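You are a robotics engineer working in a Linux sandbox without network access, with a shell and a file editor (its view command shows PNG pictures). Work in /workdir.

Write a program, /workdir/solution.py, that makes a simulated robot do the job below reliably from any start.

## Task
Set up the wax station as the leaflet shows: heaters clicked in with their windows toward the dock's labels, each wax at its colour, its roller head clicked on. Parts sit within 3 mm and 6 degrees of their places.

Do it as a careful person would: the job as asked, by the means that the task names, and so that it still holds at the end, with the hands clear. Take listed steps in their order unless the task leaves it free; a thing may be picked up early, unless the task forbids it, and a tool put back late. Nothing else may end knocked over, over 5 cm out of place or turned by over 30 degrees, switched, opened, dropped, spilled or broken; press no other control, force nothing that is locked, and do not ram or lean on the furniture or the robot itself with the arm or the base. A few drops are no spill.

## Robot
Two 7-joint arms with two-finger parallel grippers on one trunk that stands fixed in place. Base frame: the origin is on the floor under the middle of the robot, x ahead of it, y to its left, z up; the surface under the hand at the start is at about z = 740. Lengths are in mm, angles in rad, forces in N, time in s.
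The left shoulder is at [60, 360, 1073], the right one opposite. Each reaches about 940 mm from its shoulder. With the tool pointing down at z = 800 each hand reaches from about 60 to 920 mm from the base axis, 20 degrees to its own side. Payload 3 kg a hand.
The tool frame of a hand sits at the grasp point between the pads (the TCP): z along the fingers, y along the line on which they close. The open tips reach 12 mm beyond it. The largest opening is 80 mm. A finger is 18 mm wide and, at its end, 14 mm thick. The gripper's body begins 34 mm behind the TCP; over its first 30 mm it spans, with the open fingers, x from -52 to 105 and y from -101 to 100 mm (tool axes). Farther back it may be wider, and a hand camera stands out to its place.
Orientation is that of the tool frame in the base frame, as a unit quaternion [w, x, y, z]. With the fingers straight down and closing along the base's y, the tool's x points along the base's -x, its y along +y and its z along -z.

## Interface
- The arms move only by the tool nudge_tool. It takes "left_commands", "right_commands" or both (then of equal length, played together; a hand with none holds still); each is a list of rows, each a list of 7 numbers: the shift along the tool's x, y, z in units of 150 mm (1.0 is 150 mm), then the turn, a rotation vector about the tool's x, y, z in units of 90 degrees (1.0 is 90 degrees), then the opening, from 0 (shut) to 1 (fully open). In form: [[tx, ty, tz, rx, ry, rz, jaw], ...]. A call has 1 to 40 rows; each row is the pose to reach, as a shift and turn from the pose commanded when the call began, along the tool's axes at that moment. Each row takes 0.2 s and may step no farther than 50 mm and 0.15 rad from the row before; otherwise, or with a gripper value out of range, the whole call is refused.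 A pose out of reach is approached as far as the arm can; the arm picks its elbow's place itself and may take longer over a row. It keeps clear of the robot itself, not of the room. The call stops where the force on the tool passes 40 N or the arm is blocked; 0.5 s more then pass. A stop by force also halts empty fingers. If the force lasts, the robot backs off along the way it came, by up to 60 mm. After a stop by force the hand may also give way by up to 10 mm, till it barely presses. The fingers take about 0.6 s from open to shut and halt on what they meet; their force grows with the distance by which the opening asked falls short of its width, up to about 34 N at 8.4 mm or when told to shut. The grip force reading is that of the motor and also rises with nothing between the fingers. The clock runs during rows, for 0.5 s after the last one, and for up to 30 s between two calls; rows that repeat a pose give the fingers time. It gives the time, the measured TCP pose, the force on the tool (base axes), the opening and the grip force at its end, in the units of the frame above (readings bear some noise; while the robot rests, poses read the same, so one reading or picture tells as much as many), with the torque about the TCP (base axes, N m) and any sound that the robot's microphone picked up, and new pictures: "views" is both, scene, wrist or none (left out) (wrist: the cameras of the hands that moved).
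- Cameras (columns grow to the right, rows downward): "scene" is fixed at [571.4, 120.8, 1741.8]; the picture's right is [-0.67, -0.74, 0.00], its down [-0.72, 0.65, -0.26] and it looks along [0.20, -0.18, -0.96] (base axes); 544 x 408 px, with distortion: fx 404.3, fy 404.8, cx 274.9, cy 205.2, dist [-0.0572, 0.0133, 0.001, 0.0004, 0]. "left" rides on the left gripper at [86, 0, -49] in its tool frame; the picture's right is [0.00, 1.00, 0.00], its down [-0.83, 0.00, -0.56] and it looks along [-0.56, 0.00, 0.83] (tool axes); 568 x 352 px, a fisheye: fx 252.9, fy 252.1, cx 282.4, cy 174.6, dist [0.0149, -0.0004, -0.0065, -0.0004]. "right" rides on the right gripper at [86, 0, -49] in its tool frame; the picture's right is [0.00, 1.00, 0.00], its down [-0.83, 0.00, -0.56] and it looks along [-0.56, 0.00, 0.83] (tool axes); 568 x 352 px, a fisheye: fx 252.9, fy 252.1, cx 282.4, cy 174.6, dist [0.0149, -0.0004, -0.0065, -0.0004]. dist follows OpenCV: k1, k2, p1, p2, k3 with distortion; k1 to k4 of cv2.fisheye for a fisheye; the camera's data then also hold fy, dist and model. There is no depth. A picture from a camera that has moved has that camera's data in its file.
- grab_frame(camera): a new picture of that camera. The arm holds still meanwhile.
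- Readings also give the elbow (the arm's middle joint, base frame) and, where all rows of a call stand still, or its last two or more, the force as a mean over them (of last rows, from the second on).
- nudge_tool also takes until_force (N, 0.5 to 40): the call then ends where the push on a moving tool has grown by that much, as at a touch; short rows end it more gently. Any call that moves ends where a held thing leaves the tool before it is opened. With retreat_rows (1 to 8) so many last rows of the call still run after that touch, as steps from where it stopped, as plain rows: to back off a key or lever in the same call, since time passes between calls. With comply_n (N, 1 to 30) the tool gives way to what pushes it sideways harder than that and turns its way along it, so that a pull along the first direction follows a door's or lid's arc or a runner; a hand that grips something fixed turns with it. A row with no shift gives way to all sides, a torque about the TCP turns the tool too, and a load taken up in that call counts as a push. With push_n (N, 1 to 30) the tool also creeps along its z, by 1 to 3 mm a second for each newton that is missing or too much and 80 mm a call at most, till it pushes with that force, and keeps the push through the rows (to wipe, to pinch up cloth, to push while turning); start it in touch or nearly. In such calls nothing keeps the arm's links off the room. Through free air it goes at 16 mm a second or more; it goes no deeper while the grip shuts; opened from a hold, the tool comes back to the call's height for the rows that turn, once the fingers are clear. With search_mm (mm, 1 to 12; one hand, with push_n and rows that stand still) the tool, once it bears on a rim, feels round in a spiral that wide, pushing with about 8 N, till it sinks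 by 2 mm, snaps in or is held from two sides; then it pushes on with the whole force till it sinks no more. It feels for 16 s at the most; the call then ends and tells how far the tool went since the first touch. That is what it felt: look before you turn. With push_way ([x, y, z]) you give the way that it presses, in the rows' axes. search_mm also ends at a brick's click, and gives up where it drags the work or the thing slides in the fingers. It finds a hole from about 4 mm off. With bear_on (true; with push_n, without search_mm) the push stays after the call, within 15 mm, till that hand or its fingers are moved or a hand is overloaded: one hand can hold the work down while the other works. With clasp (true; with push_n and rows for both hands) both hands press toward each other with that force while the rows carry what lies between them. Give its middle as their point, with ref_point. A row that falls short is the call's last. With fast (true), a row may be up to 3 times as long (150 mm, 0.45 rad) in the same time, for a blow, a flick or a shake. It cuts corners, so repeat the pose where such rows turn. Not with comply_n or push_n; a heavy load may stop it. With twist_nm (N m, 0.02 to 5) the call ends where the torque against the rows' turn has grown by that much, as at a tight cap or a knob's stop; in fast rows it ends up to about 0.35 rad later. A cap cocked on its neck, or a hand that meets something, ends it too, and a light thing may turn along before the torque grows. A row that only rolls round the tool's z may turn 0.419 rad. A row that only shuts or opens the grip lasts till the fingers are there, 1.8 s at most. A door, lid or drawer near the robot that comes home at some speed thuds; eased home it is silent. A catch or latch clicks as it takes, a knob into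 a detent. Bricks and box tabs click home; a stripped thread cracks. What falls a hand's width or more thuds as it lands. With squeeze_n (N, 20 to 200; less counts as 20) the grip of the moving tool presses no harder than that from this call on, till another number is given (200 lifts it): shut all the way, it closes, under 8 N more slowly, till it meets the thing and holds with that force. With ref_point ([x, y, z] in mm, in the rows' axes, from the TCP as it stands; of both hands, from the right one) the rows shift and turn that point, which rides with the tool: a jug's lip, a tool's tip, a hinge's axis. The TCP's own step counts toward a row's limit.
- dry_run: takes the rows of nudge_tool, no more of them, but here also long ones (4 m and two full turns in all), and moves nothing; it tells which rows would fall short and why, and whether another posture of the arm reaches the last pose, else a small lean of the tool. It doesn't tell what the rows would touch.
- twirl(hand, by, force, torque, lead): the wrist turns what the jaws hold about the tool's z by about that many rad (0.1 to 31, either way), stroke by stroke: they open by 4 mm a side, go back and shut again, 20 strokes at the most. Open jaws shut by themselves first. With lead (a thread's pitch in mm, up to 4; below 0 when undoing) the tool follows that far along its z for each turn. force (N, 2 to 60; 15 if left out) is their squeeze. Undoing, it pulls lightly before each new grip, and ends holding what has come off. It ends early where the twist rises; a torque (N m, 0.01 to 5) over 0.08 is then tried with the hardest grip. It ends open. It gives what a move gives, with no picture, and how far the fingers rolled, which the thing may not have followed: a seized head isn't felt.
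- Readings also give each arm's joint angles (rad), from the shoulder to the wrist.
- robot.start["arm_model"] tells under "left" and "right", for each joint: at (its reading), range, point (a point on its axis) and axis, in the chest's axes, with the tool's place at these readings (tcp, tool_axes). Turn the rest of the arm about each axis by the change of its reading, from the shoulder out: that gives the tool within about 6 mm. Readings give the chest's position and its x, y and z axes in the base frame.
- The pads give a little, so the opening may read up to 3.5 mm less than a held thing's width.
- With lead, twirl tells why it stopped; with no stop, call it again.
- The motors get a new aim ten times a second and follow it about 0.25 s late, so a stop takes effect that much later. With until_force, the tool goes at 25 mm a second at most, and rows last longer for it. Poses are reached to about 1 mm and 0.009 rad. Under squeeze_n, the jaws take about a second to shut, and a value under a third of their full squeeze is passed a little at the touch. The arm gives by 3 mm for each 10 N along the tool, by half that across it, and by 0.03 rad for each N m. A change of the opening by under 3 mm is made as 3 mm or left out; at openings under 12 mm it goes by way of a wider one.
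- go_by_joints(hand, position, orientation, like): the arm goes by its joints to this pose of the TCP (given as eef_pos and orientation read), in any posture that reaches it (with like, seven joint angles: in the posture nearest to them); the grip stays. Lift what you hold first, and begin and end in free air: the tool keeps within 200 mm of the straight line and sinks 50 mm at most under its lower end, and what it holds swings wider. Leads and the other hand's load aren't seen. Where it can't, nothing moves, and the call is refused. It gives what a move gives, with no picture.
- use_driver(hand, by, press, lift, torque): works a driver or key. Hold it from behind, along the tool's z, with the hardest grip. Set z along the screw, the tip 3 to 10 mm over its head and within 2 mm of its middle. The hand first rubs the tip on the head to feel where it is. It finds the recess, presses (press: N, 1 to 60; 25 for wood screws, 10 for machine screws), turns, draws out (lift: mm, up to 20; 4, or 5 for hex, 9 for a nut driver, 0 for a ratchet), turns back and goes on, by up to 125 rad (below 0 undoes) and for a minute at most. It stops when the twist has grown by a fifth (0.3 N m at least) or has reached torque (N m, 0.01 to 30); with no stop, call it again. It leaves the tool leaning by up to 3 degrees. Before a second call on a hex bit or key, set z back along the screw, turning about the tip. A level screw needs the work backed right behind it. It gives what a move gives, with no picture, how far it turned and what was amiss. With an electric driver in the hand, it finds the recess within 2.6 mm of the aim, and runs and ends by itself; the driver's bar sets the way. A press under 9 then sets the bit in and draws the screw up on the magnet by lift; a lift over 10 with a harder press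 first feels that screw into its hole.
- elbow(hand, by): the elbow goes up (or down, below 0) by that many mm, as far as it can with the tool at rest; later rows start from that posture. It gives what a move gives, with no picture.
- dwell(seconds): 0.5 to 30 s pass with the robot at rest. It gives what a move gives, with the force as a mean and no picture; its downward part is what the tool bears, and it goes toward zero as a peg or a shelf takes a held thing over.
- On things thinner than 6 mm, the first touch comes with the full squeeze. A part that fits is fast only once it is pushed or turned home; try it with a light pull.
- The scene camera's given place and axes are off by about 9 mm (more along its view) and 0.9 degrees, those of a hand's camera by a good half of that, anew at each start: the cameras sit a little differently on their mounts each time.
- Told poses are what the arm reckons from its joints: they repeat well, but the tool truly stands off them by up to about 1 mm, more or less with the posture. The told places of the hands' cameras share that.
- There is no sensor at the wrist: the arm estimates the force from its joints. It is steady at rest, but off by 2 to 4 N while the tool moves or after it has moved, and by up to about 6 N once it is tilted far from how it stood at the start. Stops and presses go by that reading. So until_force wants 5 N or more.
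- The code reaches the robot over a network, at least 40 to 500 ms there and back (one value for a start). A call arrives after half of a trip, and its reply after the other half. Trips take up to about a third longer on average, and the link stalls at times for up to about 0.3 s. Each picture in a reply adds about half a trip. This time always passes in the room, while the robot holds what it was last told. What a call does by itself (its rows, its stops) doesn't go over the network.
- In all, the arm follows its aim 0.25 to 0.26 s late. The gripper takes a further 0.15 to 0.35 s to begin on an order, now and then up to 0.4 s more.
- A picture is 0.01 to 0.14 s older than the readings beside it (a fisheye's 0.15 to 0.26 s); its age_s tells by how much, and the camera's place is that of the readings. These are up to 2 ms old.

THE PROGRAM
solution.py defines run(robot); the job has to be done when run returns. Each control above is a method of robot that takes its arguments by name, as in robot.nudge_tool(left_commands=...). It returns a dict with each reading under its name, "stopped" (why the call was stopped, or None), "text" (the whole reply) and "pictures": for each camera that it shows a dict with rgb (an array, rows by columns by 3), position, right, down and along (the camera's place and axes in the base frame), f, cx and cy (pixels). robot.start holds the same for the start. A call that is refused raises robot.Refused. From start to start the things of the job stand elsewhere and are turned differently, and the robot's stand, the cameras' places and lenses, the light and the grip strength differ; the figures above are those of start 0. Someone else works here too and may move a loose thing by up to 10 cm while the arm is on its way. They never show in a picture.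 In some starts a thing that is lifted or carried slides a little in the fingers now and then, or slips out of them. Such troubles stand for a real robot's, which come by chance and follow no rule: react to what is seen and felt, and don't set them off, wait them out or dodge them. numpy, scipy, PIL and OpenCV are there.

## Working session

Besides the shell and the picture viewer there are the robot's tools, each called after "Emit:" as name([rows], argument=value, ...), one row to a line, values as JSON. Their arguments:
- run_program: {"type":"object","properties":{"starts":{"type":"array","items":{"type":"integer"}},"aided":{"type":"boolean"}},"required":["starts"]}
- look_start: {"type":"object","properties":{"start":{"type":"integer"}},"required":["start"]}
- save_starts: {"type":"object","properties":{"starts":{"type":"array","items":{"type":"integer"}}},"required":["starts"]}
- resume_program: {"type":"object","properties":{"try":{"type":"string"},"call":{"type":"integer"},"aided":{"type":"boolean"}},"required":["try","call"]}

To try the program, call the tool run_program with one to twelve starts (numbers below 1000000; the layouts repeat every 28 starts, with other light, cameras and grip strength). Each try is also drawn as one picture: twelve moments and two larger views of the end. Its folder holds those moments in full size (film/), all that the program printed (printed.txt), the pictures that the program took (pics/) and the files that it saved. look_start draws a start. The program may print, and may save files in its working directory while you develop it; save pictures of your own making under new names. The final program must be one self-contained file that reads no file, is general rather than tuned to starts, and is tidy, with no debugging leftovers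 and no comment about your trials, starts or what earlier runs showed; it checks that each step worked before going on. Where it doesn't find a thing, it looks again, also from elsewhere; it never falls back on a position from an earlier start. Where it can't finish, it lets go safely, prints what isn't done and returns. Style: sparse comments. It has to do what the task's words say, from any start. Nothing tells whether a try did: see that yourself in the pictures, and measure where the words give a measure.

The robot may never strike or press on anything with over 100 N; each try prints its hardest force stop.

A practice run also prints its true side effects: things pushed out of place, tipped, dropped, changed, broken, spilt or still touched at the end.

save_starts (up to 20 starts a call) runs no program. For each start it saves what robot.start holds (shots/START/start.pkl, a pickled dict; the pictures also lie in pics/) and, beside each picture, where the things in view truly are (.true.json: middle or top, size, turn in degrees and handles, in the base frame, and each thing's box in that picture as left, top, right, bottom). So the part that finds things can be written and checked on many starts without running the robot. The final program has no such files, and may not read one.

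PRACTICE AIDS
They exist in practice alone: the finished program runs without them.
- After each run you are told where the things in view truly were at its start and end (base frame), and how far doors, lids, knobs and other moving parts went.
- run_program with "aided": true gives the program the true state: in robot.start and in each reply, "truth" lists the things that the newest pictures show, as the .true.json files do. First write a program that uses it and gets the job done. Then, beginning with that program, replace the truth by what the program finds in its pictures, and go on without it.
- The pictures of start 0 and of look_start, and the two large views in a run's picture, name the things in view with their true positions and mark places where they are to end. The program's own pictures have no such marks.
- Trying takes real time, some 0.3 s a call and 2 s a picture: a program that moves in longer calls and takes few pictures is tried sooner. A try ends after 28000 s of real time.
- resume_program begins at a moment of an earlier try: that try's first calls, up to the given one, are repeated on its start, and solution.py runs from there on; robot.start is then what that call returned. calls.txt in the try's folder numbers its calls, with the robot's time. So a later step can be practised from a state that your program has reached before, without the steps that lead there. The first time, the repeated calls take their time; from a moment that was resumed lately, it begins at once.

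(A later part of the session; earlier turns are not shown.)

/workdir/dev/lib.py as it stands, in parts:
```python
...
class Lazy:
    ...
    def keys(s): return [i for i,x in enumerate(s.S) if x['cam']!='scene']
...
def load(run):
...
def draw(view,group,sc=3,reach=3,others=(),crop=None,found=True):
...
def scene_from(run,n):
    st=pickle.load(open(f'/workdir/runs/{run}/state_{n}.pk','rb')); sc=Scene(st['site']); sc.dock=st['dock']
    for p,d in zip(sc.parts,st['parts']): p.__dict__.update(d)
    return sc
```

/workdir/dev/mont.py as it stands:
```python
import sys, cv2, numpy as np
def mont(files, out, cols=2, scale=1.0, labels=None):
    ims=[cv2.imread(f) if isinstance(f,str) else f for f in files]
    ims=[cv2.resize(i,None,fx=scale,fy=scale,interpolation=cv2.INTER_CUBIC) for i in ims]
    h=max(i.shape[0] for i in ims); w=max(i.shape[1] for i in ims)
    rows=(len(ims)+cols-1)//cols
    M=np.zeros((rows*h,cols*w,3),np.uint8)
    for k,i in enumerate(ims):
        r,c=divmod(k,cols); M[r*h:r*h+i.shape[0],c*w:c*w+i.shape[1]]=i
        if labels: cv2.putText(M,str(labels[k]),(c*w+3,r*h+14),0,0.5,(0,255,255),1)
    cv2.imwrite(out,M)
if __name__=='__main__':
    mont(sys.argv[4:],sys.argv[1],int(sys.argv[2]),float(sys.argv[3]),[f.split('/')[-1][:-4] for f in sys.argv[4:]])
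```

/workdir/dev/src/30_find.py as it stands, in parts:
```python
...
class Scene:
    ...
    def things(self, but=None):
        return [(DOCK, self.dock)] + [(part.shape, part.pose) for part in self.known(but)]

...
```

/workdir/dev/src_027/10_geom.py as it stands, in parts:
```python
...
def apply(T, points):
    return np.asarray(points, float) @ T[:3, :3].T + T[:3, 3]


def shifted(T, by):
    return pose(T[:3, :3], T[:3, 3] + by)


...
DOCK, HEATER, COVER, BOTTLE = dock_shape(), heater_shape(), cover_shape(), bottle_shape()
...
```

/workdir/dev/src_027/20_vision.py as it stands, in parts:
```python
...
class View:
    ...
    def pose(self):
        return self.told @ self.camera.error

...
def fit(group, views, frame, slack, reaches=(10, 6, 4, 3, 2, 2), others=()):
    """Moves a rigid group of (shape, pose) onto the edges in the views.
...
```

```bash
cd /workdir; cat dev/src/20_vision*
```

```text
# ---------------------------------------------------------------- pictures

MOUNT = pose(np.c_[Y, turn(Y, -34.2) @ -X, turn(Y, -34.2) @ Z], (86, 0, -49))

# For each colour, the mix of R, G and B that rises on entering it.
TINTS = {
    "green": (-0.8, 1.6, -0.8), "pink": (1.3, -1.2, -0.1), "yellow": (0.8, 0.3, -1.1),
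    "blue": (-1.2, 0.1, 1.1), "purple": (0.7, -1.7, 1.0), "white": (0.3, 0.3, 0.4),
    "pale": (0.3, 0.3, 0.4), "shade": (-0.33, -0.34, -0.33), "clear": (0.6, 0.7, 0.7),
    "red": (1.3, -0.8, -0.5),
}
# Hue with its spread, then the least and the most saturation.
HUES = {"green": (114, 35, 0.25, 2), "pink": (-9, 22, 0.2, 0.56), "red": (4, 18, 0.5, 2),
        "yellow": (38, 17, 0.38, 2), "blue": (205, 25, 0.24, 2), "purple": (280, 32, 0.1, 0.5)}


class Camera:
    def __init__(self):
        self.error = np.eye(4)


class View:
    def __init__(self, picture, camera, opening):
        self.camera, self.opening = camera, opening
        self.smooth = cv2.GaussianBlur(picture["rgb"].astype(np.float32), (0, 0), 0.7)
        axes = np.c_[picture["right"], picture["down"], picture["along"]]
        self.told = pose(Rotation.from_matrix(axes).as_matrix(), picture["position"])
        self.tool = self.told @ inverse(MOUNT)
        self.focal = np.array([picture["f"], picture["fy"]])
        self.centre = np.array([picture["cx"], picture["cy"]])
        self.dist = np.array(picture["dist"])
        self.grey, self.colours, self.mask = None, None, None
        self.balance(None)

    @property
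    def pose(self):
        return self.told @ self.camera.error

    def bend(self, angle):
        return angle * np.polyval(np.r_[self.dist[::-1], 1], angle * angle)

    def project(self, points):
        T = self.pose
        c = (points - T[:3, 3]) @ T[:3, :3]
        r = np.hypot(c[..., 0], c[..., 1]) + 1e-9
        scale = self.bend(np.minimum(np.arctan2(r, c[..., 2]), 1.5)) / r
        return self.centre + self.focal * c[..., :2] * scale[..., None]

    def rays(self, pixels):
        q = (np.asarray(pixels, float) - self.centre) / self.focal
        r = np.linalg.norm(q, axis=-1, keepdims=True) + 1e-9
        angle = r
        for _ in range(4):
            angle = angle - (self.bend(angle) - r)
        return np.concatenate([q / r * np.sin(angle), np.cos(angle)], -1) @ self.pose[:3, :3].T

    def on_level(self, pixels, z):
        eye, rays = self.pose[:3, 3], self.rays(pixels)
        return eye + rays * ((z - eye[2]) / np.minimum(rays[..., 2:], -1e-3))

    def draw(self, mask, corners, value):
        """Fills the outline of a convex piece, which the lens bends."""
        between = (corners[:, None] + corners[None]).reshape(-1, 3) / 2
        cv2.fillConvexPoly(mask, cv2.convexHull(self.project(between).round().astype(np.int32)), value)

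    def balance(self, dock):
        """Masks the hand and reads the colours, with the dark board as their measure."""
        self.mask = np.zeros(self.smooth.shape[:2], np.uint8)
        cv2.circle(self.mask, tuple(self.centre.astype(int).tolist()), 272, 1, -1)
        for corners in hand_outline(self.opening):
            self.draw(self.mask, apply(self.tool, corners), 0)
        self.mask[:3] = self.mask[-3:] = self.mask[:, :3] = self.mask[:, -3:] = 0
        colours = self.smooth[self.mask > 0][::40]
        low, high = 10, 35
        if dock is not None:
            pixels = self.project(apply(dock @ BOARD_AT, grid(BOARD.low + 10, BOARD.high - 10, 10)))
            if self.shows(pixels).sum() > 100:
                colours, low, high = sample(self.smooth, pixels[self.shows(pixels)]), 15, 70
        colours = colours[np.argsort(colours.sum(1))]
        self.grey = np.median(colours[len(colours) * low // 100:len(colours) * high // 100], 0) + 1
        self.colours = colour_maps(self.smooth / self.grey)
        if dock is not None:
            pixels = np.dstack(np.mgrid[:self.mask.shape[0]:4, :self.mask.shape[1]:4][::-1])
            ground = apply(inverse(dock), self.on_level(pixels, dock[2, 3]))[..., :2]
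            beyond = np.any((ground < WORKTOP[0]) | (ground > WORKTOP[1]), -1)
            beyond = cv2.resize(beyond.astype(np.uint8), self.mask.shape[::-1]) > 0
            self.colours[beyond, len(HUES):] = np.minimum(self.colours[beyond, len(HUES):], 0.5)

    def shows(self, pixels):
        return sample(self.mask, pixels, cv2.INTER_NEAREST) > 0


def ramp(value, middle, width):
    return np.clip(0.5 + (value - middle) / width, 0, 1)


def colour_maps(rgb):
    """How much each pixel looks like each of COLOURS, from 0 to 1."""
    hue, saturation, _ = np.moveaxis(cv2.cvtColor(rgb, cv2.COLOR_RGB2HSV), 2, 0)
    light = rgb.mean(2) + 0.01
    warm = (rgb[..., 0] - rgb[..., 2]) / light
    greenish = (rgb[..., 1] - (rgb[..., 0] + rgb[..., 2]) / 2) / light
    maps = [ramp(spread - np.abs(wrapped(hue - middle)), 0, 8) * ramp(saturation, least, 0.06)
            * ramp(-saturation, -most, 0.06) * ramp(light, 0.45, 0.2)
            for middle, spread, least, most in HUES.values()]
    plain = ramp(0.078 - np.abs(greenish), 0, 0.04)
    whiteness = (light + 6 * np.clip(warm, 0, 0.1)) * ramp(-saturation, -0.3, 0.1)
    white, pale = ramp(whiteness, 1.65, 0.3), ramp(whiteness, 1.3, 0.6)
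    around = np.where((plain > 0.5) & (saturation < 0.12), light, 1).astype(np.float32)
    around = cv2.resize(cv2.blur(around, (5, 5)), None, fx=0.25, fy=0.25)
    around = cv2.morphologyEx(around, cv2.MORPH_OPEN, np.ones((25, 25), np.uint8))
    around = cv2.resize(cv2.blur(around, (9, 9)), light.shape[::-1])
    clear = ramp(light / np.maximum(around, 0.95), 1.25, 0.25) * ramp(-np.abs(warm), -0.09, 0.05)
    maps += [white * plain, pale * plain, clear * plain * ramp(-light, -2.3, 0.4), ramp(-light, -1.3, 0.4)]
    return np.dstack([like.astype(np.float16) for like in maps])


def sample(image, pixels, how=cv2.INTER_LINEAR):
    flat = np.asarray(pixels, np.float32).reshape(-1, 2)
    if not len(flat):
        return np.zeros(pixels.shape[:-1] + image.shape[2:], image.dtype)
    padded = np.resize(flat, (-(-len(flat) // 256), 256, 2))
    values = cv2.remap(image, padded, None, how, borderValue=0)
    return values.reshape((-1,) + image.shape[2:])[:len(flat)].reshape(
        pixels.shape[:-1] + image.shape[2:])


def hand_outline(opening):
    """What the hand's camera sees of the hand, as convex pieces in the tool frame."""
    pieces = [box_corners((-25, y, -45), (25, y + 20, -32)) for y in range(-100, 100, 20)]
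    for side in (-1, 1):
        for low, high in (((-10, 0, -8), (10, 16, 13)), ((-11, 4, -22), (11, 23, -6)),
                          ((-12, 6, -36), (12, 29, -20))):
            pieces.append((box_corners(low, high) + Y * opening / 2) * (1, side, 1))
    return pieces


# ---------------------------------------------------------------- fitting shapes to edges

def along_outline(points, eye, spacing):
    """Evenly spaced points on a closed outline, as seen from the eye, and their tangents."""
    ends = np.roll(points, -1, 0)
    seen = np.linalg.norm(unit(ends - eye) - unit(points - eye), axis=1)
    total = np.r_[0, np.cumsum(seen)]
    stops = np.arange(spacing / 2, total[-1], spacing)
    k = np.searchsorted(total, stops, "right") - 1
    share = ((stops - total[k]) / seen[k])[:, None]
    return points[k] + share * (ends[k] - points[k]), unit(ends[k] - points[k])


def outline(shape, eye, spacing):
    """A shape's visible edges: points, outward normals, tints and weights, in its own frame."""
    found = []
    for solid in shape.solids:
        inner = solid.corners.mean(0)
        look = unit(inner - eye)
        across = unit(np.cross(look, (0.31, 0.89, 0.33)))
        rays = solid.corners - eye
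        flat = rays @ np.c_[across, np.cross(look, across)] / np.maximum(rays @ look, 1)[:, None]
        hull = cv2.convexHull(flat.astype(np.float32), returnPoints=False)[:, 0]
        found.append((solid, inner, *along_outline(solid.corners[hull], eye, spacing)))
    for mark in shape.marks:
        inner = mark.points.mean(0)
        if unit(eye - inner) @ mark.normal > min(0.2, np.linalg.norm(eye - inner) / 2000):
            found.append((mark, inner, *along_outline(mark.points, eye, spacing)))
    edges = []
    for source, inner, points, tangents in found:
        keep = np.ones(len(points), bool)
        for solid in shape.solids:
            if solid is not source:
                enter, leave = solid.span(eye, points)
                merges = isinstance(source, Solid) and solid.colour == source.colour
                keep &= (enter >= leave) | ((enter > 0.99) & (not merges))
        normals = unit(np.cross(tangents, points - eye))
        normals *= np.sign(np.sum(normals * (points - inner), 1))[:, None]
        rest = np.tile(np.r_[TINTS[source.colour], source.weight], (len(points), 1))
        edges.append(np.c_[points, normals, rest][keep])
    edges = np.vstack(edges)
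    return edges[:, :3], edges[:, 3:6], edges[:, 6:9], edges[:, 9]


def hidden(eye, points, things, see_through=("cover",), margin=1.0):
    """Which points the things, each (shape, pose), hide from the eye."""
    covered = np.zeros(len(points), bool)
    for shape, T in things:
        if shape.kind in see_through:
            continue
        back = inverse(T)
        start, rays = apply(back, eye), (points - eye) @ back[:3, :3].T + 1e-9
        a, b = (shape.low - margin - start) / rays, (shape.high + margin - start) / rays
        enter, leave = np.minimum(a, b).max(1), np.maximum(a, b).min(1)
        slack = (2 + 2 * margin) / np.linalg.norm(rays, axis=1)
        covered |= (enter < leave) & (leave > 0) & (enter < 1 - slack)
    return covered


class Edges:
    """Where a picture shows the edges of posed shapes, as offsets along the edges' normals."""

    def __init__(self, view, group, reach, others=()):
        eye = view.pose[:3, 3]
        columns = []
        for k, (shape, T) in enumerate(group):
            points, normals, tints, weights = outline(shape, apply(inverse(T), eye), 0.01)
            points, normals = apply(T, points), normals @ T[:3, :3].T
            keep = ~hidden(eye, points, [*group[:k], *group[k + 1:], *others])
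            columns.append(np.c_[points, normals, tints, weights][keep])
        table = np.vstack(columns)
        pixels = view.project(table[:, :3])
        step = view.project(table[:, :3] + table[:, 3:6]) - pixels
        keep = view.shows(pixels + 2 * unit(step)) & view.shows(pixels - 2 * unit(step))
        table, self.pixels, step = table[keep], pixels[keep], step[keep]
        self.points, self.normals, self.trust = table[:, :3], table[:, 3:6], table[:, 9]
        self.scale, self.way = np.linalg.norm(step, axis=1), unit(step)
        self.offset, self.strength = self.search(view, table[:, 6:9], reach)

    def search(self, view, tints, reach):
        stops = np.arange(-reach - 1.5, reach + 1.51, 0.5)
        lines = self.pixels[:, None] + stops[:, None] * self.way[:, None]
        side = 1.2 * self.way[:, None, ::-1] * (1, -1)
        colours = sum(sample(view.smooth, lines + k * side) for k in (-1, 0, 1)) / 3
        fall = (colours[:, :-4] - colours[:, 4:]) * (90 / view.grey)
        stops = stops[2:-2]
        size = np.linalg.norm(fall, axis=2)
        strength = np.maximum(np.einsum("nsc,nc->ns", fall, tints), 0) + 0.15 * size
        a, b, c = strength[:, :-2], strength[:, 1:-1], strength[:, 2:]
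        stops = stops[1:-1]
        peaks = (b >= a) & (b > c) & view.shows(lines[:, 3:-3])
        merit = np.where(peaks, b * np.exp(-0.7 * (stops / reach) ** 2), 0)
        rows, best = np.arange(len(merit)), merit.argmax(1)
        a, b, c = a[rows, best], b[rows, best], c[rows, best]
        offset = stops[best] + 0.25 * np.clip((a - c) / np.minimum(a - 2 * b + c, -1e-6), -1, 1)
        return offset, np.where(peaks[rows, best], b, 0)

    def firmness(self):
        return self.trust * np.clip((self.strength - 5) / 15, 0, 1)


Fit = collections.namedtuple("Fit", "motion support length information")


def fit(group, views, frame, slack, reaches=(10, 6, 4, 3, 2, 2), others=()):
    """Moves a rigid group of (shape, pose) onto the edges in the views.

    slack tells how far it may shift (mm) along and turn (degrees) about the axes of frame.
    Gives the motion, the share of its edges that were found, their length in the pictures and
    the motion's information matrix.
    """
    prior = np.diag(np.r_[slack[:3], np.radians(slack[3:])] ** -2.0)
    change, motion, information, support = np.zeros(6), np.eye(4), prior, 0.0
    for reach in reaches:
        moved = [(shape, motion @ T) for shape, T in group]
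        seen = [Edges(view, moved, reach, others) for view in views]
        points, normals, scale, offset, firm, trust = (np.concatenate(column) for column in zip(*[
            (e.points, e.normals, e.scale, e.offset, e.firmness(), e.trust) for e in seen]))
        if len(points) < 8:
            return Fit(motion, 0.0, 0.0, prior)
        origin = apply(motion, frame[:3, 3])
        J = np.c_[normals @ frame[:3, :3], np.cross(points - origin, normals) @ frame[:3, :3]]
        J *= scale[:, None]
        step = np.zeros(6)
        for width in reach * np.array([0.8, 0.5, 0.35, 0.25]):
            weight = firm / (1 + ((offset - J @ step) / width) ** 2) ** 2 / (0.5 + width) ** 2
            information = J.T @ (J * weight[:, None]) + prior
            step = np.linalg.solve(information, J.T @ (weight * offset) - prior @ change)
        change = change + step
        motion = frame @ twist(change) @ inverse(frame)
        support = np.sum(firm * np.exp(-((offset - J @ step) / 1.2) ** 2)) / np.sum(trust)
    return Fit(motion, support, np.sum(trust), information)


def calibrate(views, dock, height_doubt):
    """Finds the dock's pose and the hand cameras' mounting errors from many views of the dock."""
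    cameras = list(dict.fromkeys(view.camera for view in views))
    wobble = np.diag(np.r_[[0.4] * 3, [0.0012] * 3] ** 2)
    for reaches in ((18, 12, 8, 5, 3), (5, 3, 2, 2)):
        sights = []
        for view in views:
            frame = shifted(dock, Z * DOCK_TOP)
            found = fit([(DOCK, dock)], [view], frame, (15, 15, 15, 2, 2, 4), reaches)
            if found.support > 0.4:
                root = np.linalg.inv(np.linalg.cholesky(np.linalg.inv(found.information) + wobble))
                sights.append((view, inverse(view.pose) @ found.motion @ frame, root))

        def misses(x):
            top = shifted(dock, Z * DOCK_TOP) @ twist(x[:6])
            errors = x[6:].reshape(-1, 6)
            rows = [x[:6] / (50, 50, height_doubt, 0.001, 0.001, 0.1),
                    (errors / (5, 5, 5, 0.008, 0.008, 0.008)).ravel()]
            for view, seen, root in sights:
                error = twist(errors[cameras.index(view.camera)])
                rows.append(root @ untwist(inverse(top) @ view.told @ error @ seen))
            return np.concatenate(rows)

        x = np.zeros(6 + 6 * len(cameras))
        x = least_squares(misses, x, loss="soft_l1", f_scale=2.0, x_scale="jac").x
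        top = shifted(dock, Z * DOCK_TOP) @ twist(x[:6])
        dock = pose(turn(Z, heading(top[:3, 0])), top[:3, 3] - Z * DOCK_TOP)
        for camera, error in zip(cameras, x[6:].reshape(-1, 6)):
            camera.error = twist(error)
    return dock
```

```bash
cd /workdir; cat dev/src/50_plan*; sed -n 1,400p dev/src/30_find.py | grep -n "^def \|^class \|    def "
```

```text
# ---------------------------------------------------------------- room for the hand

# The hand behind its fingers, in the tool frame: palm, body, plug, camera, bracket and flange.
HAND = [((-22, -102, -45), (22, 102, -34)), ((-32, -102, -100), (32, 102, -45)),
        ((-52, -15, -84), (-31, 15, -45)), ((72, -13, -85), (105, 13, -48)),
        ((28, -13, -95), (78, 13, -70)), ((-55, -55, -265), (55, 55, -100))]
UPPER_ARM, FOREARM = 326.6, 392.8
WRIST = np.array([((-80.0, -80.0, -62.0), (80.0, 80.0, 62.0))])
FINGER = [((-9, 0, -5), (9, 14, 12)), ((-9, 0, -13), (9, 18, -5)), ((-10, 3, -34), (10, 27, -13))]


def hand_boxes(opening):
    fingers = np.array(FINGER, float) + Y * opening / 2
    return np.concatenate([HAND, fingers, np.sort(fingers * (1, -1, 1), axis=1)])


class Obstacles:
    """Boxes, each (low corner, high corner, pose)."""

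    def __init__(self, boxes):
        self.middles = np.array([apply(T, np.add(low, high) / 2) for low, high, T in boxes])
        self.halves = np.array([np.subtract(high, low) / 2 for low, high, T in boxes])
        self.axes = np.array([T[:3, :3] for _, _, T in boxes])

    def clearance(self, boxes, poses, enough=15.0):
        """For each pose, the least gap between the boxes (in its frame) and these obstacles."""
        halves, turns = (boxes[:, 1] - boxes[:, 0]) / 2, poses[:, :3, :3]
        middles = boxes.mean(1) @ turns.transpose(0, 2, 1) + poses[:, None, :3, 3]
        spread = halves @ np.abs(turns).transpose(0, 2, 1)
        least = np.full(len(poses), enough)
        for middle, half, axes in zip(self.middles, self.halves, self.axes):
            near = np.abs(middles - middle) < spread + np.abs(axes) @ half + enough
            n, k = np.nonzero(near.all(2))
            if not len(n):
                continue
            own = turns[n].transpose(0, 2, 1)
            crossed = np.cross(own[:, :, None], axes.T).reshape(-1, 9, 3)
            crossed[np.linalg.norm(crossed, axis=2) < 1e-3] = Z
            ways = np.concatenate([own, np.broadcast_to(axes.T, own.shape), unit(crossed)], 1)
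            gaps = (np.abs(ways @ (middles[n, k] - middle)[..., None])
                    - np.abs(ways @ turns[n]) @ halves[k, :, None] - np.abs(ways @ axes) @ half[:, None])
            np.minimum.at(least, n, gaps[..., 0].max(1))
        return least


def boxes_of(things):
    return [(shape.low, shape.high, T) for shape, T in things]


def wrists(arm, tools):
    """Where the wrist joint is for each tool pose, taken to lie on the shoulder's side."""
    fingers = tools[:, :3, 2]
    flange = tools[:, :3, 3] - 207 * fingers
    back = arm.shoulder - flange
    return flange + 88 * unit(back - fingers * np.sum(back * fingers, 1)[:, None])


def arm_clearance(arm, obstacles, boxes, tools, enough=15.0):
    """For each tool pose, how far the boxes and the wrist joint stay from the obstacles."""
    joints = np.tile(np.eye(4), (len(tools), 1, 1))
    joints[:, :3, 3] = wrists(arm, tools)
    return np.minimum(obstacles.clearance(boxes, tools, enough), obstacles.clearance(WRIST, joints, enough))


def awkwardness(arm, tools):
    """A cost for each tool pose, infinite where it is out of the arm's reach."""
    fingers = tools[:, :3, 2]
    tilt = np.degrees(np.arccos(np.clip(-fingers[:, 2], -1, 1)))
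    wrist = wrists(arm, tools) - arm.shoulder
    roll = np.abs(wrapped(spin_of(tools) - heading(wrist.T) + 45 * arm.side))
    inward = -np.sum(fingers[:, :2] * unit(wrist[:, :2]), 1)
    length = np.linalg.norm(wrist, axis=1)
    # The forearm dips from a raised elbow, and the wrist bends up from it only a little.
    dip = (np.arccos(np.minimum((FOREARM ** 2 + length ** 2 - UPPER_ARM ** 2) / (2 * FOREARM * length), 1))
           - np.arcsin(wrist[:, 2] / length) + np.radians(12))
    bend = np.degrees(np.arcsin(np.cos(dip) * fingers[:, 2] - np.sin(dip) * inward))
    cost = (np.maximum(length - 680, 0) / 10 + np.maximum(tilt - 45, 0) / 6 + np.maximum(bend - 10, 0) / 6
            + np.maximum(roll - 125, 0) / 10 + 3 * np.maximum(inward, 0))
    return np.where((length < 713) & (length > 300) & (tilt < 71) & (bend < 24) & (roll < 160), cost, np.inf)


# ---------------------------------------------------------------- choosing grasps

def hold(tilt, height):
    """A tool pose in a part's frame, closing along its width with the camera at its back."""
    return pose(turn(X, tilt) @ np.c_[Y, X, -Z], Z * height)


def width_in(shape, grasp):
    """How wide the shape is between the pads."""
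    lowest = min(grasp[2, 3] - 13, shape.high[2] - 1)
    return np.ptp(np.vstack([solid.corners for solid in shape.solids
                             if solid.corners[:, 2].max() > lowest]) @ grasp[:3, 1])


def look_alikes(shape, count=24):
    count = {"heater": 1, "bottle": count}.get(shape.kind, 2)
    return np.array([pose(turn(Z, 360 * k / count)) for k in range(count)])


def opening_for(shape, grasp, skew=0):
    skew = np.radians(abs(skew))
    return width_in(shape, grasp) / np.cos(skew) + 18 * np.tan(skew) + 12


def skewed(tool, degrees):
    return pose(turn(Z, degrees) @ tool[:3, :3], tool[:3, 3])


def clears(shape, grasp):
    own = Obstacles([(s.corners.min(0), s.corners.max(0), np.eye(4)) for s in shape.solids])
    return own.clearance(np.array(HAND, float), grasp[None])[0] > 2


# The heights at which each kind is held for seating, and for shifting it about; the best first.
SEATING_HEIGHTS = {"heater": [86.0, 103.0], "wax": [90.0], "head": [17.5], "cover": [47.0],
                   "bottle": [80.0, 110.0]}
SHIFTING_HEIGHTS = {"heater": [72, 88, 50], "wax": [80, 96, 55], "head": [11], "cover": [38, 15],
                    "bottle": [70, 45, 102]}


def shifting_grasps(shape):
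    """Grasps from all round a shape, each with a cost."""
    quarters = {"heater": 4, "bottle": 1}.get(shape.kind, 2)
    axes = [(k / 2, pose(turn(Z, 90 * quarter), Z * height)) for quarter in range(quarters)
            for k, height in enumerate(SHIFTING_HEIGHTS[shape.kind])]
    axes += [(6, pose(turn(Y, angle), shape.middle)) for angle in (-90, 90)]
    grasps = [(cost, axis @ hold(tilt, 0) @ pose(at=-9 * Z))
              for cost, axis in axes for tilt in range(-175, 180, 10)]
    # Shallow grasps, by the edge, are for tight corners.
    grasps += [(cost + 6, grasp @ pose(at=-12 * Z)) for cost, grasp in grasps
               if shape.outside(grasp[:3, 3] - 12 * grasp[:3, 2]) < -2]
    return [(cost, grasp) for cost, grasp in grasps
            if opening_for(shape, grasp) <= OPEN and clears(shape, grasp)]


class Move(collections.namedtuple("Move", "cost arm start grasp end seats skew", defaults=[0])):
    """One arm takes a part from start to end, which is its seat or a free spot."""

    def grip(self, T):
        """The tool pose for taking the part at a pose."""
        return skewed(T @ self.grasp, self.skew)

    def resembles(self, other):
        return self.arm is other.arm and self.seats == other.seats and all(
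            np.linalg.norm(A[:3, 3] - B[:3, 3]) < 15 and degrees_between(A, B) < 7
            for A, B in ((self.grip(self.start), other.grip(other.start)),
                         (self.end @ self.grasp, other.end @ other.grasp)))


class Planner:
    """Finds ways to bring one part to its seat, if need be by way of free spots on the table."""

    def __init__(self, scene, arms, part):
        self.scene, self.arms, self.part, self.shape = scene, arms, part, part.shape
        self.loose = [p for p in scene.known(part) if not p.seated and p.shape is not TRAY]
        self.things = self.obstacles(scene.known(part))
        self.fixed = self.obstacles([p for p in scene.known(part) if p not in self.loose])
        self.floor = Obstacles(scene.floor())
        self.starts = part.pose @ look_alikes(self.shape)

    def obstacles(self, parts):
        things = [(DOCK, self.scene.dock)] + [(p.shape, p.pose) for p in parts]
        return Obstacles(boxes_of(things) + self.scene.backdrop())

    def costs(self, arm, poses, grasp, things=None, gape=12):
        """The cost of having the hand on the part at each of its poses."""
        tools = (poses @ grasp).reshape(-1, 4, 4)
        costs = np.full(len(tools), np.inf)
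        slant = np.abs(tools[:, 2, 1])
        open_ = np.flatnonzero((slant < 0.62) & (tools[:, 2, 2] < -0.3))
        costs[open_] = awkwardness(arm, tools[open_]) + (tools[open_, 2, 0] < -0.1) + 12 * slant[open_]
        boxes = hand_boxes(width_in(self.shape, grasp) + gape)
        for obstacles, least, weight in ((self.floor, 1.4, 0.0), (things or self.things, 2.5, 0.3)):
            open_ = np.flatnonzero(np.isfinite(costs))
            gaps = arm_clearance(arm, obstacles, boxes, tools[open_])
            costs[open_] += np.where(gaps > least, weight * (15 - gaps), np.inf)
        return costs.reshape(poses.shape[:-2])

    def turning(self, start, ends):
        """A cost for turning the bottle, whose label should stay to the front."""
        turned = np.degrees(np.arctan2(ends[..., 1, 0], ends[..., 0, 0])) - heading(start[:3, 0])
        return np.abs(wrapped(turned, 180)) / 2 * (self.shape is BOTTLE and is_upright(start))

    def seatings(self, seat):
        """The grasps with which an arm can seat the part."""
        ends, heights = seat @ look_alikes(self.shape), SEATING_HEIGHTS[self.shape.kind]
        raised = np.array([shifted(end, Z * 110) for end in ends])
        for rank, height in enumerate(heights):
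            # The highest grip is made to fit between the neighbours.
            snug = rank == len(heights) - 1 and self.shape is not BOTTLE
            things = self.obstacles(self.loose if snug else self.scene.known(self.part))
            for arm, tilt in itertools.product(self.arms, range(30, 60, 5)):
                grasp = hold(tilt, height)
                costs = self.costs(arm, ends, grasp, things, 6) + awkwardness(arm, raised @ grasp)
                if np.isfinite(costs.min()) and clears(self.shape, grasp):
                    yield costs.min() + abs(tilt - 40) / 10 + 2 * rank, arm, grasp, ends[costs.argmin()]

    def direct(self, seat):
        moves = [Move(cost + more + self.turning(start, end), arm, start, grasp, end, True)
                 for cost, arm, grasp, end in self.seatings(seat)
                 for more, start in zip(self.costs(arm, self.starts, grasp), self.starts)]
        return sorted((m for m in moves if np.isfinite(m.cost)), key=lambda m: m.cost)

    def places(self):
        """Poses in which the part could be put down, a row of look-alikes for each, and their costs."""
        spots = self.scene.spots(15)
        local = apply(inverse(self.scene.site), spots)[:, :2]
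        spots = spots[np.all((local > WORKTOP[0] + 50) & (local < (470, -60)), 1)]
        room = np.min([np.linalg.norm(np.maximum(np.abs(apply(inverse(T), spots) - shape.middle)
                                                 - shape.size / 2, 0)[:, :2], axis=1) - shape.size[2] / 3
                       for shape, T in self.scene.things(self.part)], axis=0)
        room = np.minimum(room, self.scene.from_edge(spots) - 80)
        chosen = []
        for spot in spots[np.argsort(-room)]:
            if all(np.linalg.norm(spot - other) > 55 for other in chosen):
                chosen.append(spot)
        lying = [] if is_upright(self.part.pose) else [p for p in TOPPLED[self.shape.kind] if p is not ON_TOP]
        period = 360 // len(look_alikes(self.shape, 2))
        poses = np.array([resting(self.shape, self.scene.site[:3, :3] @ turn(Z, yaw) @ posture, spot)
                          for postures, count, yaws in ((UPRIGHT, 36, range(0, period, 20)),
                                                        (lying, 18, range(0, 360, 30)))
                          for spot in chosen[:count] for posture in postures for yaw in yaws])
        gaps = self.things.clearance(self.shape.box, poses, 30.0)
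        around = box_corners(self.shape.low - 10, self.shape.high + 10)
        under = self.scene.ground(around @ poses[:, :3, :3].transpose(0, 2, 1) + poses[:, None, :3, 3])
        good = (gaps > 12) & (np.ptp(under, axis=1) == 0)
        faint = (under[:, 0] < self.scene.site[2, 3]) * (self.shape is COVER)  # off the dark board
        brink = np.maximum(150 - self.scene.from_edge(poses[:, :3, :3] @ self.shape.middle + poses[:, :3, 3]), 0)
        costs = (30 - gaps) / 10 + 20 * faint + (brink / 35) ** 2
        return poses[good, None] @ look_alikes(self.shape, 4), costs[good]

    def holds(self):
        """Each arm with each grasp, and the cost of having that at each of the places."""
        return [(cost, arm, grasp, self.costs(arm, self.places[0], grasp) + self.places[1][:, None] / 2)
                for cost, grasp in shifting_grasps(self.shape) for arm in self.arms]

    def remaining(self, seat):
        """For each place, the cost of getting from there to the seat."""
        places = self.places[0]
        left = np.full(len(places), np.inf)
        for cost, arm, grasp, _ in self.seatings(seat):
            left = np.minimum(left, cost + self.costs(arm, places, grasp).min(1))
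        extra = np.array([[cost + 8] for cost, *_ in self.holds])
        table = np.array([costs.min(1) for *_, costs in self.holds])
        for _ in range(3):
            left = np.minimum(left, np.min(table + extra + np.min(table + left, 1, keepdims=True), 0))
        return left

    def picks(self, arm, grasp, things):
        """The ways to get the part into a grasp. A fallen one may be gripped askew, which turns it."""
        for skew in (0,) if is_upright(self.part.pose) else (0, -15, 15):
            gape = opening_for(self.shape, grasp, skew) - width_in(self.shape, grasp)
            starts = np.array([skewed(start @ grasp, skew) @ inverse(grasp) for start in self.starts])
            costs = self.costs(arm, starts, grasp, things, gape)
            start = self.starts[costs.argmin()]
            if (np.isfinite(costs.min()) and opening_for(self.shape, grasp, skew) <= OPEN
                    and clears(self.shape, inverse(start) @ skewed(start @ grasp, skew))):
                yield costs.min() + abs(skew) / 1.5, start, skew

    def toward(self, left, things=None):
        """For each way to take the part, the move to the place that leaves the least to do."""
        places, moves = self.places[0], []
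        left = left + np.linalg.norm(places[:, 0, :3, 3] - self.part.pose[:3, 3], axis=1) / 200
        for cost, arm, grasp, costs in self.holds:
            for more, start, skew in self.picks(arm, grasp, things):
                total = cost + more + costs + left[:, None] + self.turning(start, places)
                end = places.reshape(-1, 4, 4)[total.argmin()]
                moves.append(Move(total.min(), arm, start, grasp, end, False, skew))
        return sorted((m for m in moves if np.isfinite(m.cost)), key=lambda m: m.cost)

    def by_spot(self, seat):
        return self.toward(self.remaining(seat))

    def aside(self, blocked):
        """Moves that only take the part well out of the way of another move."""
        places, tool = self.places[0][:, 0], blocked.grip(blocked.start)
        joint = pose(at=wrists(blocked.arm, tool[None])[0])
        hand = Obstacles([(*WRIST[0], joint), *((low, high, tool) for low, high in hand_boxes(OPEN))])
        gaps = hand.clearance(self.shape.box, places, 60.0)
        return self.toward(np.where(gaps > 55, 10 * (1 - places[:, 2, 2]), np.inf))

    def blockers(self, seat):
        """The loose things that keep the hand from the part, each with the move that it blocks."""
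        alone = [(p, Obstacles(boxes_of([(p.shape, p.pose)]))) for p in self.loose]
        ways = []
        for move in self.toward(self.remaining(seat), self.fixed)[:60]:
            tool = move.grip(move.start)
            boxes = hand_boxes(opening_for(self.shape, move.grasp, move.skew))
            ways.append([(p, move) for p, thing in alone
                         if arm_clearance(move.arm, thing, boxes, tool[None])[0] <= 2.5])
        found = {}
        for part, move in itertools.chain(*sorted(ways, key=len)):
            found.setdefault(part, move)
        return list(found.items())[:3]

    def shoves(self, length=45.0):
        """Strokes of the shut fingers that push the part toward more room: cost, arm, start, end."""
        T, box, fingers = self.part.pose, self.shape.box, hand_boxes(0)
        corners, middle = apply(T, self.shape.corners), apply(T, self.shape.middle)
        itself, strokes = Obstacles(boxes_of([(self.shape, T)])), []
        hands = np.array([pose(attitude(azimuth, tilt, spin)) for tilt in (5, 25, 45)
                          for azimuth in range(0, 360, 45) for spin in range(0, 360, 45)])
        for way in (turn(Z, degrees) @ X for degrees in range(0, 360, 30)):
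            track = np.array([shifted(T, way * length * share) for share in (0, 0.2, 0.5, 1)])
            gaps = self.fixed.clearance(box, track, 40.0)
            goal = apply(inverse(self.scene.site), middle + way * length)[:2]
            if gaps[1:].min() < min(gaps[0] - 1, 5) or np.any(np.abs(goal - (45, -50)) > (430, 150)):
                continue
            merit = gaps[-1] / 3 + self.things.clearance(box, track[-1:], 30.0)[0] / 6 - goal[1] / 30
            behind = middle - way * (np.max((middle - corners) @ way) + 22)
            for arm, z in itertools.product(self.arms, (corners[:, 2].min() + 22, corners[:, 2].max() + 2)):
                starts, ends = (pose(at=(*(behind + way * gone)[:2], z)) @ hands for gone in (0, length + 10))
                room = np.min([arm_clearance(arm, things, fingers, tools) for things, tools in (
                    (itself, starts), (self.floor, starts), (self.things, starts), (self.fixed, ends),
                    (self.fixed, (starts + ends) / 2), (self.floor, ends))], 0)
                costs = awkwardness(arm, starts) + awkwardness(arm, ends)
                costs += np.where(room > 3, -room / 3, np.inf)
                strokes.append((costs.min() - merit, arm, starts[costs.argmin()], ends[costs.argmin()]))
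        return sorted((stroke for stroke in strokes if np.isfinite(stroke[0])), key=lambda stroke: stroke[0])
11:def free_masks(views, things):
24:def rivals(shape, things, T=None):
32:def pixel_indices(view, points):
37:def agreement(shape, poses, views, masks, count=None):
56:def likely_spots(shape, levels, spots, views, masks, count):
73:def resting(shape, rotation, spot):
79:def distinct(shape, poses, views, masks, count):
91:def climb(shape, T, views, masks):
101:def tumble(shape, T, views, masks):
112:def best_of(shape, poses, improve, views, masks, count):
123:def resting_guesses(shape, postures, spots, views, masks, count):
135:def leaning_guesses(shape, spots, views, masks, count):
144:def nearest_views(shape, T, views, others, count):
152:def flipped(shape, T, axis):
165:def opening_evidence(opening, T, views, others):
181:def rim_evidence(T, views, others):
203:def is_upright(T):
207:class Part:
208:    def __init__(self, shape, name):
213:    def orient(self, views, others):
221:class Scene:
224:    def __init__(self, dock):
233:    def known(self, but=None):
236:    def things(self, but=None):
239:    def move_dock(self, motion):
240:        def moved(T):
248:    def floor(self):
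252:    def backdrop(self):
256:    def ground(self, points):
258:        def over(shape, T):
264:    def from_edge(self, points):
268:    def spots(self, pitch):
273:    def stands(self, T):
276:    def refine(self, shape, T, views, others, sag=(3, 4, 4)):
301:    def has_room(self, shape, T, others):
308:    def guesses(self, shape, views, others):
319:    def search(self, shape, views, others):
337:def rough_dock(views):
```

```bash
cd /workdir; ls runs | tail -20; cat runs/029_start383/printed.txt | head -20; cat runs/030_start395/printed.txt | head; grep -n "CHECKPOINT 393" -B16 runs/027_start383/fine.txt | cut -c1-230
```

```text
026_start377
026_start378
026_start380
027_start381
027_start382
027_start383
027_start384
027_start386
027_start387
027_start389
027_start391
027_start395
027_start403
028_start10
028_start12
028_start14
028_start16
028_start19
029_start383
030_start395
start [682.0, 19.0, 802.0] -89.0 2 [ -0.3  -6.5 -15.8] opening 68.2 y axis [-0.  1. -0.]
none low 788.3 F 3.3 stopped in row 13 (right hand): the force on the tool change [682.0, 19.0, 802.0] -89.0 2 [ -0.3  -5.9 -15.6]
open low 788.4 F 4.1 None [682.0, 13.0, 802.0] -89.0 2 [ -0.5 -11.9 -15.7]
regrip low 788.3 F 1.4 None [682.0, 19.0, 802.0] -89.0 2 [ -0.2  -5.9 -15.8]
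press low 788.4 F 4.2 None [682.0, 19.0, 800.0] -89.0 2 [ -0.2  -6.8 -15.9]
pressopen low 788.5 F 2.4 None [682.0, 20.0, 772.0] -90.0 0 [ -0.1  -5.  -46.4]
start [641.0, -34.0, 804.0] -110.0 5 [  6.6   1.6 -15.2] opening 43.0 y axis [-0.9  0.4  0. ]
pressopen low 789.3 F 2.5 None [641.0, -32.0, 772.0] -110.0 0 [  7.    4.1 -45.8]
519-  before grip cover 0.78 shown 1.00 moved [1.1 0.4 0. ] at [736.4 -68.2 772.2] yaw 98 tilt 0
520-    r 5 {'until_force': 12} jaw 68 -> [735.  -67.2 823.3] off [-0.6  1.1  0.1] 0.6 F [-0.2  2.   3.4] op 67.8 q [ 0.4  0.8  0.   1.5 -0.   0.7  0.3] 662.2  
521-    [shot 69 call 381]
522-  before grip cover 0.73 shown 1.00 moved [-0.5 -1.   0. ] at [735.9 -69.2 772.2] yaw 97 tilt 0
523-    r 1 {} jaw 68 -> [735.9 -68.4 823.5] off [0.7 0.9 0.3] 0.2 F [-0.8  1.   1.9] op 67.8 q [ 0.4  0.8  0.   1.5 -0.   0.8  0.3] 663.3  
524-    r 7 {'until_force': 8} jaw 68 -> [734.6 -70.1 788.6] off [-0.6 -0.8 -0.6] 0.4 F [-2.5  1.5  3.3] op 67.8 q [ 0.4  0.9  0.   1.4 -0.   0.7  0.3] 665.3  
525-    r 3 {'squeeze_n': 20} jaw 0 -> [735.  -70.1 789.3] off [0.4 0.  0.7] 0.2 F [-0.9 -0.2  3.4] op 56.3 q [ 0.4  0.9  0.   1.4 -0.   0.7  0.3] 667.1  
526-    r 4 {} jaw 0 -> [734.6 -70.1 813.3] off [-0.4  0.  -1. ] 0.2 F [ 0.4  3.4 -2.2] op 56.3 q [ 0.4  0.9  0.   1.5 -0.   0.7  0.3] 668.5  
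527-    r 8 {} jaw 0 -> [683.9  25.6 823.2] off [-0.4  0.1 -0. ] 0.3 F [-0.2  1.   0.7] op 56.3 q [ 0.6  0.8 -0.   1.5 -0.1  0.8  0.6] 670.7  
528-    r 1 {'until_force': 12} jaw 0 -> [684.5  25.6 810. ] off [ 0.2  0.1 -0.2] 0.2 F [ 0.  -0.6  1.8] op 56.3 q [ 0.6  0.9 -0.   1.5 -0.1  0.7  0.6] 671.8  
529-    [shot 70 call 388]
530-  in hand cover 0.22 0.65 SLID change [ 0.5 -6.9 -1.1] [-6.9 -0.4  0. ] at [690.   26.4 792.5] yaw 90 tilt 7
531-    r 1 {} jaw 0 -> [682.7  25.3 812.5] off [0.2 0.  0.6] 0.3 F [-0.8  0.9 -0.4] op 56.3 q [ 0.5  0.9  0.   1.3 -0.   0.9  0.6] 673.1  
532-    r 6 {'until_force': 6} jaw 0 -> [682.5  25.5 788.4] off [0.  0.2 5.5] 0.3 F [-0.6 -0.8  1.9] op 56.3 q [ 0.5  1.   0.   1.3 -0.   0.9  0.6] 674.9 stopped in row 6 (right hand): the force on the tool passed its limit at 40 
533-    r 3 {} jaw 68 -> [682.5  25.6 788.4] off [0.  0.1 0. ] 0.0 F [ 0.3 -0.6  1.2] op 68.2 q [ 0.5  1.   0.   1.3 -0.   0.9  0.6] 676.5  
534-    r 2 {} jaw 68 -> [682.1  25.4 817.5] off [-0.4 -0.2 -0.9] 0.0 F [ 0.4  2.6 -0.1] op 68.2 q [ 0.5  0.9  0.   1.3 -0.   0.9  0.6] 677.6  
535:  CHECKPOINT 393
```

```bash
cd /workdir; grep -n "CHECKPOINT 497" -B9 runs/027_start395/fine.txt | cut -c1-250; sed -n 200,342p dev/src/30_find.py
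```

```text
648-    r 4 {} jaw 0 -> [736.1 -41.8 813.8] off [-0.5  0.3 -0.2] 0.1 F [ 1.4 -0.1 -1.2] op 31.2 q [ 0.3  0.9  0.2  1.4 -0.2  0.8  0.6] 969.0  
649-    r 13 {} jaw 0 -> [635.  -31.6 822.2] off [-0.4  0.4 -0.2] 0.1 F [ 1.6 -0.2 -0.1] op 31.0 q [ 0.1  0.7  0.5  1.8 -0.4  0.6 -0.4] 972.6  
650-    r 1 {'until_force': 12} jaw 0 -> [636.  -31.8 809.5] off [0.6 0.2 0.1] 0.1 F [ 0.9  1.3 -0.3] op 31.0 q [ 0.1  0.7  0.4  1.8 -0.4  0.6 -0.4] 973.9  
651-    [shot 132 call 492]
652-  in hand cover 0.70 0.71 change [3.4 0.  0.5] [-0.1 -0.  -0. ] at [637.1 -28.5 793.3] yaw 68 tilt 0
653-    r 1 {} jaw 0 -> [634.4 -35.8 808.8] off [ 0.2 -0.6 -0.1] 0.1 F [-0.1  2.  -0.3] op 31.0 q [ 0.1  0.7  0.4  1.8 -0.4  0.6 -0.4] 975.7  
654-    r 6 {'until_force': 6} jaw 0 -> [634.5 -34.9 789.9] off [ 0.3  0.3 10. ] 0.1 F [0.6 0.7 1.3] op 31.0 q [ 0.1  0.8  0.4  1.8 -0.4  0.6 -0.4] 977.7 stopped in row 6 (right hand): the force on the tool changed by as much as was asked; the comman
655-    r 3 {} jaw 43 -> [634.4 -34.7 789.9] off [-0.1  0.2  0. ] 0.0 F [0.2 1.5 0.8] op 43.0 q [ 0.1  0.8  0.4  1.8 -0.4  0.6 -0.4] 979.3  
656-    r 2 {} jaw 43 -> [634.  -35.7 819. ] off [-0.4 -1.  -0.9] 0.0 F [-0.3  0.3 -1.1] op 43.0 q [ 0.1  0.7  0.5  1.8 -0.4  0.6 -0.5] 980.8  
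657:  CHECKPOINT 497
    return np.mean(ridges)


def is_upright(T):
    return T[2, 2] > 0.99


class Part:
    def __init__(self, shape, name):
        self.shape, self.name = shape, name
        self.pose, self.found, self.seated, self.home = None, False, False, False
        self.searches, self.evidence = 0, np.zeros(len(OPENINGS))

    def orient(self, views, others):
        """Flips a heater's pose where the views show its ends or its faces swapped."""
        for k, opening in enumerate(OPENINGS if self.shape is HEATER else []):
            self.evidence[k] += opening_evidence(opening, self.pose, views, others)
            if self.evidence[k] < 0:
                self.pose, self.evidence[k] = flipped(HEATER, self.pose, opening.axis), -self.evidence[k]


class Scene:
    """What is known of the things on the table."""

    def __init__(self, dock):
        self.site = dock  # where the dock stood at first, which tells where the board is
        self.dock = dock
        self.parts = [Part(TRAY, "scrap tray"),
                      *(Part(WAX[colour], f"{wax} wax") for colour, wax in WAXES.items()),
                      Part(BOTTLE, "oil bottle"), *(Part(HEATER, "heater") for _ in WAXES),
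                      *(Part(HEAD[colour], f"{colour} roller head") for colour in WAXES),
                      *(Part(COVER, "cover") for _ in WAXES)]

    def known(self, but=None):
        return [part for part in self.parts if part.found and part is not but]

    def things(self, but=None):
        return [(DOCK, self.dock)] + [(part.shape, part.pose) for part in self.known(but)]

    def move_dock(self, motion):
        def moved(T):
            return pose(turn(Z, heading(motion[:3, :3] @ T[:3, 0])), (*(motion @ T)[:2, 3], T[2, 3]))

        self.dock = moved(self.dock)
        for part in self.parts:
            if part.seated:
                part.pose = moved(part.pose)

    def floor(self):
        return [(BOARD.low, BOARD.high, self.site @ BOARD_AT),
                ((-900, -700, -60), (900, 500, BOARD.low[2]), self.site)]

    def backdrop(self):
        """The room behind the dock, where the leaflet stands."""
        return [((-450, WORKTOP[1, 1], 0), (450, 400, 300), self.site)]

    def ground(self, points):
        """The height of the dock, the board or the table under the points."""
        def over(shape, T):
            return np.all(np.abs(apply(inverse(T), points)[..., :2]) < shape.high[:2], -1)

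        return (self.site[2, 3] + DOCK_TOP * over(DOCK, self.dock)
                - BOARD.size[2] * ~over(BOARD, self.site @ BOARD_AT))

    def from_edge(self, points):
        """How far the points lie from the table's front edge."""
        return apply(inverse(self.site), points)[..., 1] - WORKTOP[0, 1]

    def spots(self, pitch):
        spots = apply(self.site, grid(*WORKTOP, pitch))
        spots[:, 2] = self.ground(spots)
        return spots

    def stands(self, T):
        return is_upright(T) and abs(T[2, 3] - self.ground(T[:3, 3])) < 9

    def refine(self, shape, T, views, others, sag=(3, 4, 4)):
        """Fits a loose shape to the views. Gives its pose and how well they bear it out."""
        views = nearest_views(shape, T, views, others, 5)
        if not views:
            return T, 0.0
        first = T
        for reaches in ((9, 6, 4), (3, 2, 2)):
            slack = (8, 8, *((0.5, 0.3, 0.3) if self.stands(T) else sag), 16)
            motion, support, *_ = fit([(shape, T)], views, pose(at=apply(T, shape.middle)), slack,
                                      reaches, others)
            T = motion @ T
            if self.stands(T):
                middle = apply(T, shape.middle)
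                T = pose(turn(Z, heading(T[:3, 0])), (*middle[:2], self.ground(middle)))
            if shape is COVER:
                other = flipped(COVER, T, X)
                if rim_evidence(other, views, others) > rim_evidence(T, views, others) + 0.03:
                    T = other
        if shape is BOTTLE:  # its outline doesn't tell how it is turned about its axis
            T = T @ pose(turn(Z, heading(T[:3, :2].T @ first[:3, 0])))
        if shape is COVER and T[2, 2] < -0.9:  # on its top it has next to no colour
            return T, support
        score, area = agreement(shape, T[None], views, free_masks(views, rivals(shape, others, T)))
        return T, support * np.clip(0.5 + 0.5 * score[0] / (area[0] + 0.01), 0, 1)

    def has_room(self, shape, T, others):
        """Tells whether a pose is neither sunk into the table nor inside the dock or a heater."""
        middle = apply(T, shape.middle)
        return (apply(T, shape.corners)[:, 2].min() > self.site[2, 3] + BOARD.low[2] - 8
                and all(other.outside(apply(inverse(place), middle)) > -4
                        for other, place in others if other in (DOCK, HEATER)))

    def guesses(self, shape, views, others):
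        """Rounds of poses to try, each with its odds and how far it may be off in height and lean."""
        masks, spots = free_masks(views, others), self.spots(5)
        for other, T in others:
            spots = spots[other.outside(apply(inverse(T), spots + Z * 12)) > 5]
        yield 1.0, (3, 4, 4), resting_guesses(shape, UPRIGHT, spots, views, masks, 4)
        if shape is not TRAY:
            yield 0.85, (3, 4, 4), resting_guesses(shape, TOPPLED[shape.kind], spots, views, masks, 4)
            masks = free_masks(views, rivals(shape, others))
            yield 0.75, (8, 12, 12), leaning_guesses(shape, self.spots(10), views, masks, 8)

    def search(self, shape, views, others):
        """The pose of a shape anywhere among the others, and how sure it is."""
        best = None, 0.0
        for odds, sag, guesses in self.guesses(shape, views, others):
            for guess in guesses:
                T, sureness = self.refine(shape, guess, views, others, sag)
                if shape is COVER and not is_upright(T):
                    sureness *= np.clip(0.5 + 5 * rim_evidence(T, views, others), 0.5, 1)
                if sureness * odds > best[1] and self.has_room(shape, T, others):
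                    best = T, sureness * odds
            if best[1] > 0.55:
                break
        T, sureness = best
        if T is not None and shape is BOTTLE and is_upright(T):
            T = pose(self.dock[:3, :3], T[:3, 3])
        return T, sureness


def rough_dock(views):
    spots = grid((450, -500), (1100, 500), 8) + Z * 748
    found = resting_guesses(DOCK, UPRIGHT, spots, views, free_masks(views, []), 2)
    fits = [(fit([(DOCK, T)], views, T, (20, 20, 5, 1, 1, 10), (20, 14, 10, 6, 4, 3)), T) for T in found]
    fits = [(support, motion @ T) for (motion, support, *_), T in fits if support > 0.4]
    return max(fits, key=lambda found: found[0])[1] if fits else None
```

```bash
cd /workdir; cat > dev/t_cling.py <<'EOF'
exec(open('/workdir/dev/lib.py').read())
def clings(view, shape, place, lift, others):
    def support(T, slack):
        f = fit([(shape, T)], [view], pose(view.tool[:3,:3], apply(T, shape.middle)), slack, (8, 5, 3, 2, 2), others)
        return f.support
    rest = support(place, (3, 3, 1, 1, 1, 4))
    hang = max(support(shifted(place, Z * lift + view.tool[:3, 1] * side), (3, 3, 3, 4, 4, 4)) for side in (-6, 6))
    return rest, hang
ims=[]
for run, src, n in (('029_start383','027_start383',393),('030_start395','027_start395',497)):
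    S,cams,V,T=load(run)
    st=pickle.load(open(f'/workdir/runs/{src}/state_{n}.pk','rb')); cams['left'].error,cams['right'].error=st['cams']; V.site=st['site']
    sc=scene_from(src,n)
    tool=V[0].tool
    part=min((p for p in sc.parts if p.shape is COVER and p.pose is not None),key=lambda p:np.linalg.norm(p.pose[:3,3]-tool[:3,3]))
    for i in V.keys():
        v=V[i]
        print(run,i,v.opening,np.array(clings(v,COVER,part.pose,30,sc.things(part))), [t['centre'] for t in S[i]['truth'] if 'cover' in t['name'] and np.linalg.norm(np.array(t['centre'])-tool[:3,3])<70])
        if i in (0,len(S)-1): ims.append(draw(v,[(COVER,part.pose)],sc=1,found=False))
cv2.imwrite('/tmp/cl.png',np.vstack([np.hstack(ims[:2]),np.hstack(ims[2:])]))
EOF
python3 dev/t_cling.py
```

```text
029_start383 0 68.2 [0.02 0.8 ] [[682.0, 19.0, 802.0]]
029_start383 1 68.2 [0.02 0.78] [[682.0, 19.0, 802.0]]
029_start383 2 80.1 [0.   0.51] [[682.0, 13.0, 802.0]]
029_start383 3 68.0 [0.02 0.78] [[682.0, 19.0, 802.0]]
029_start383 4 68.0 [0.02 0.79] [[682.0, 19.0, 800.0]]
029_start383 5 80.1 [0.78 0.22] [[682.0, 20.0, 772.0]]
030_start395 0 43.0 [0.11 0.66] [[641.0, -34.0, 804.0]]
030_start395 1 55.0 [0.53 0.22] [[641.0, -32.0, 772.0]]
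```

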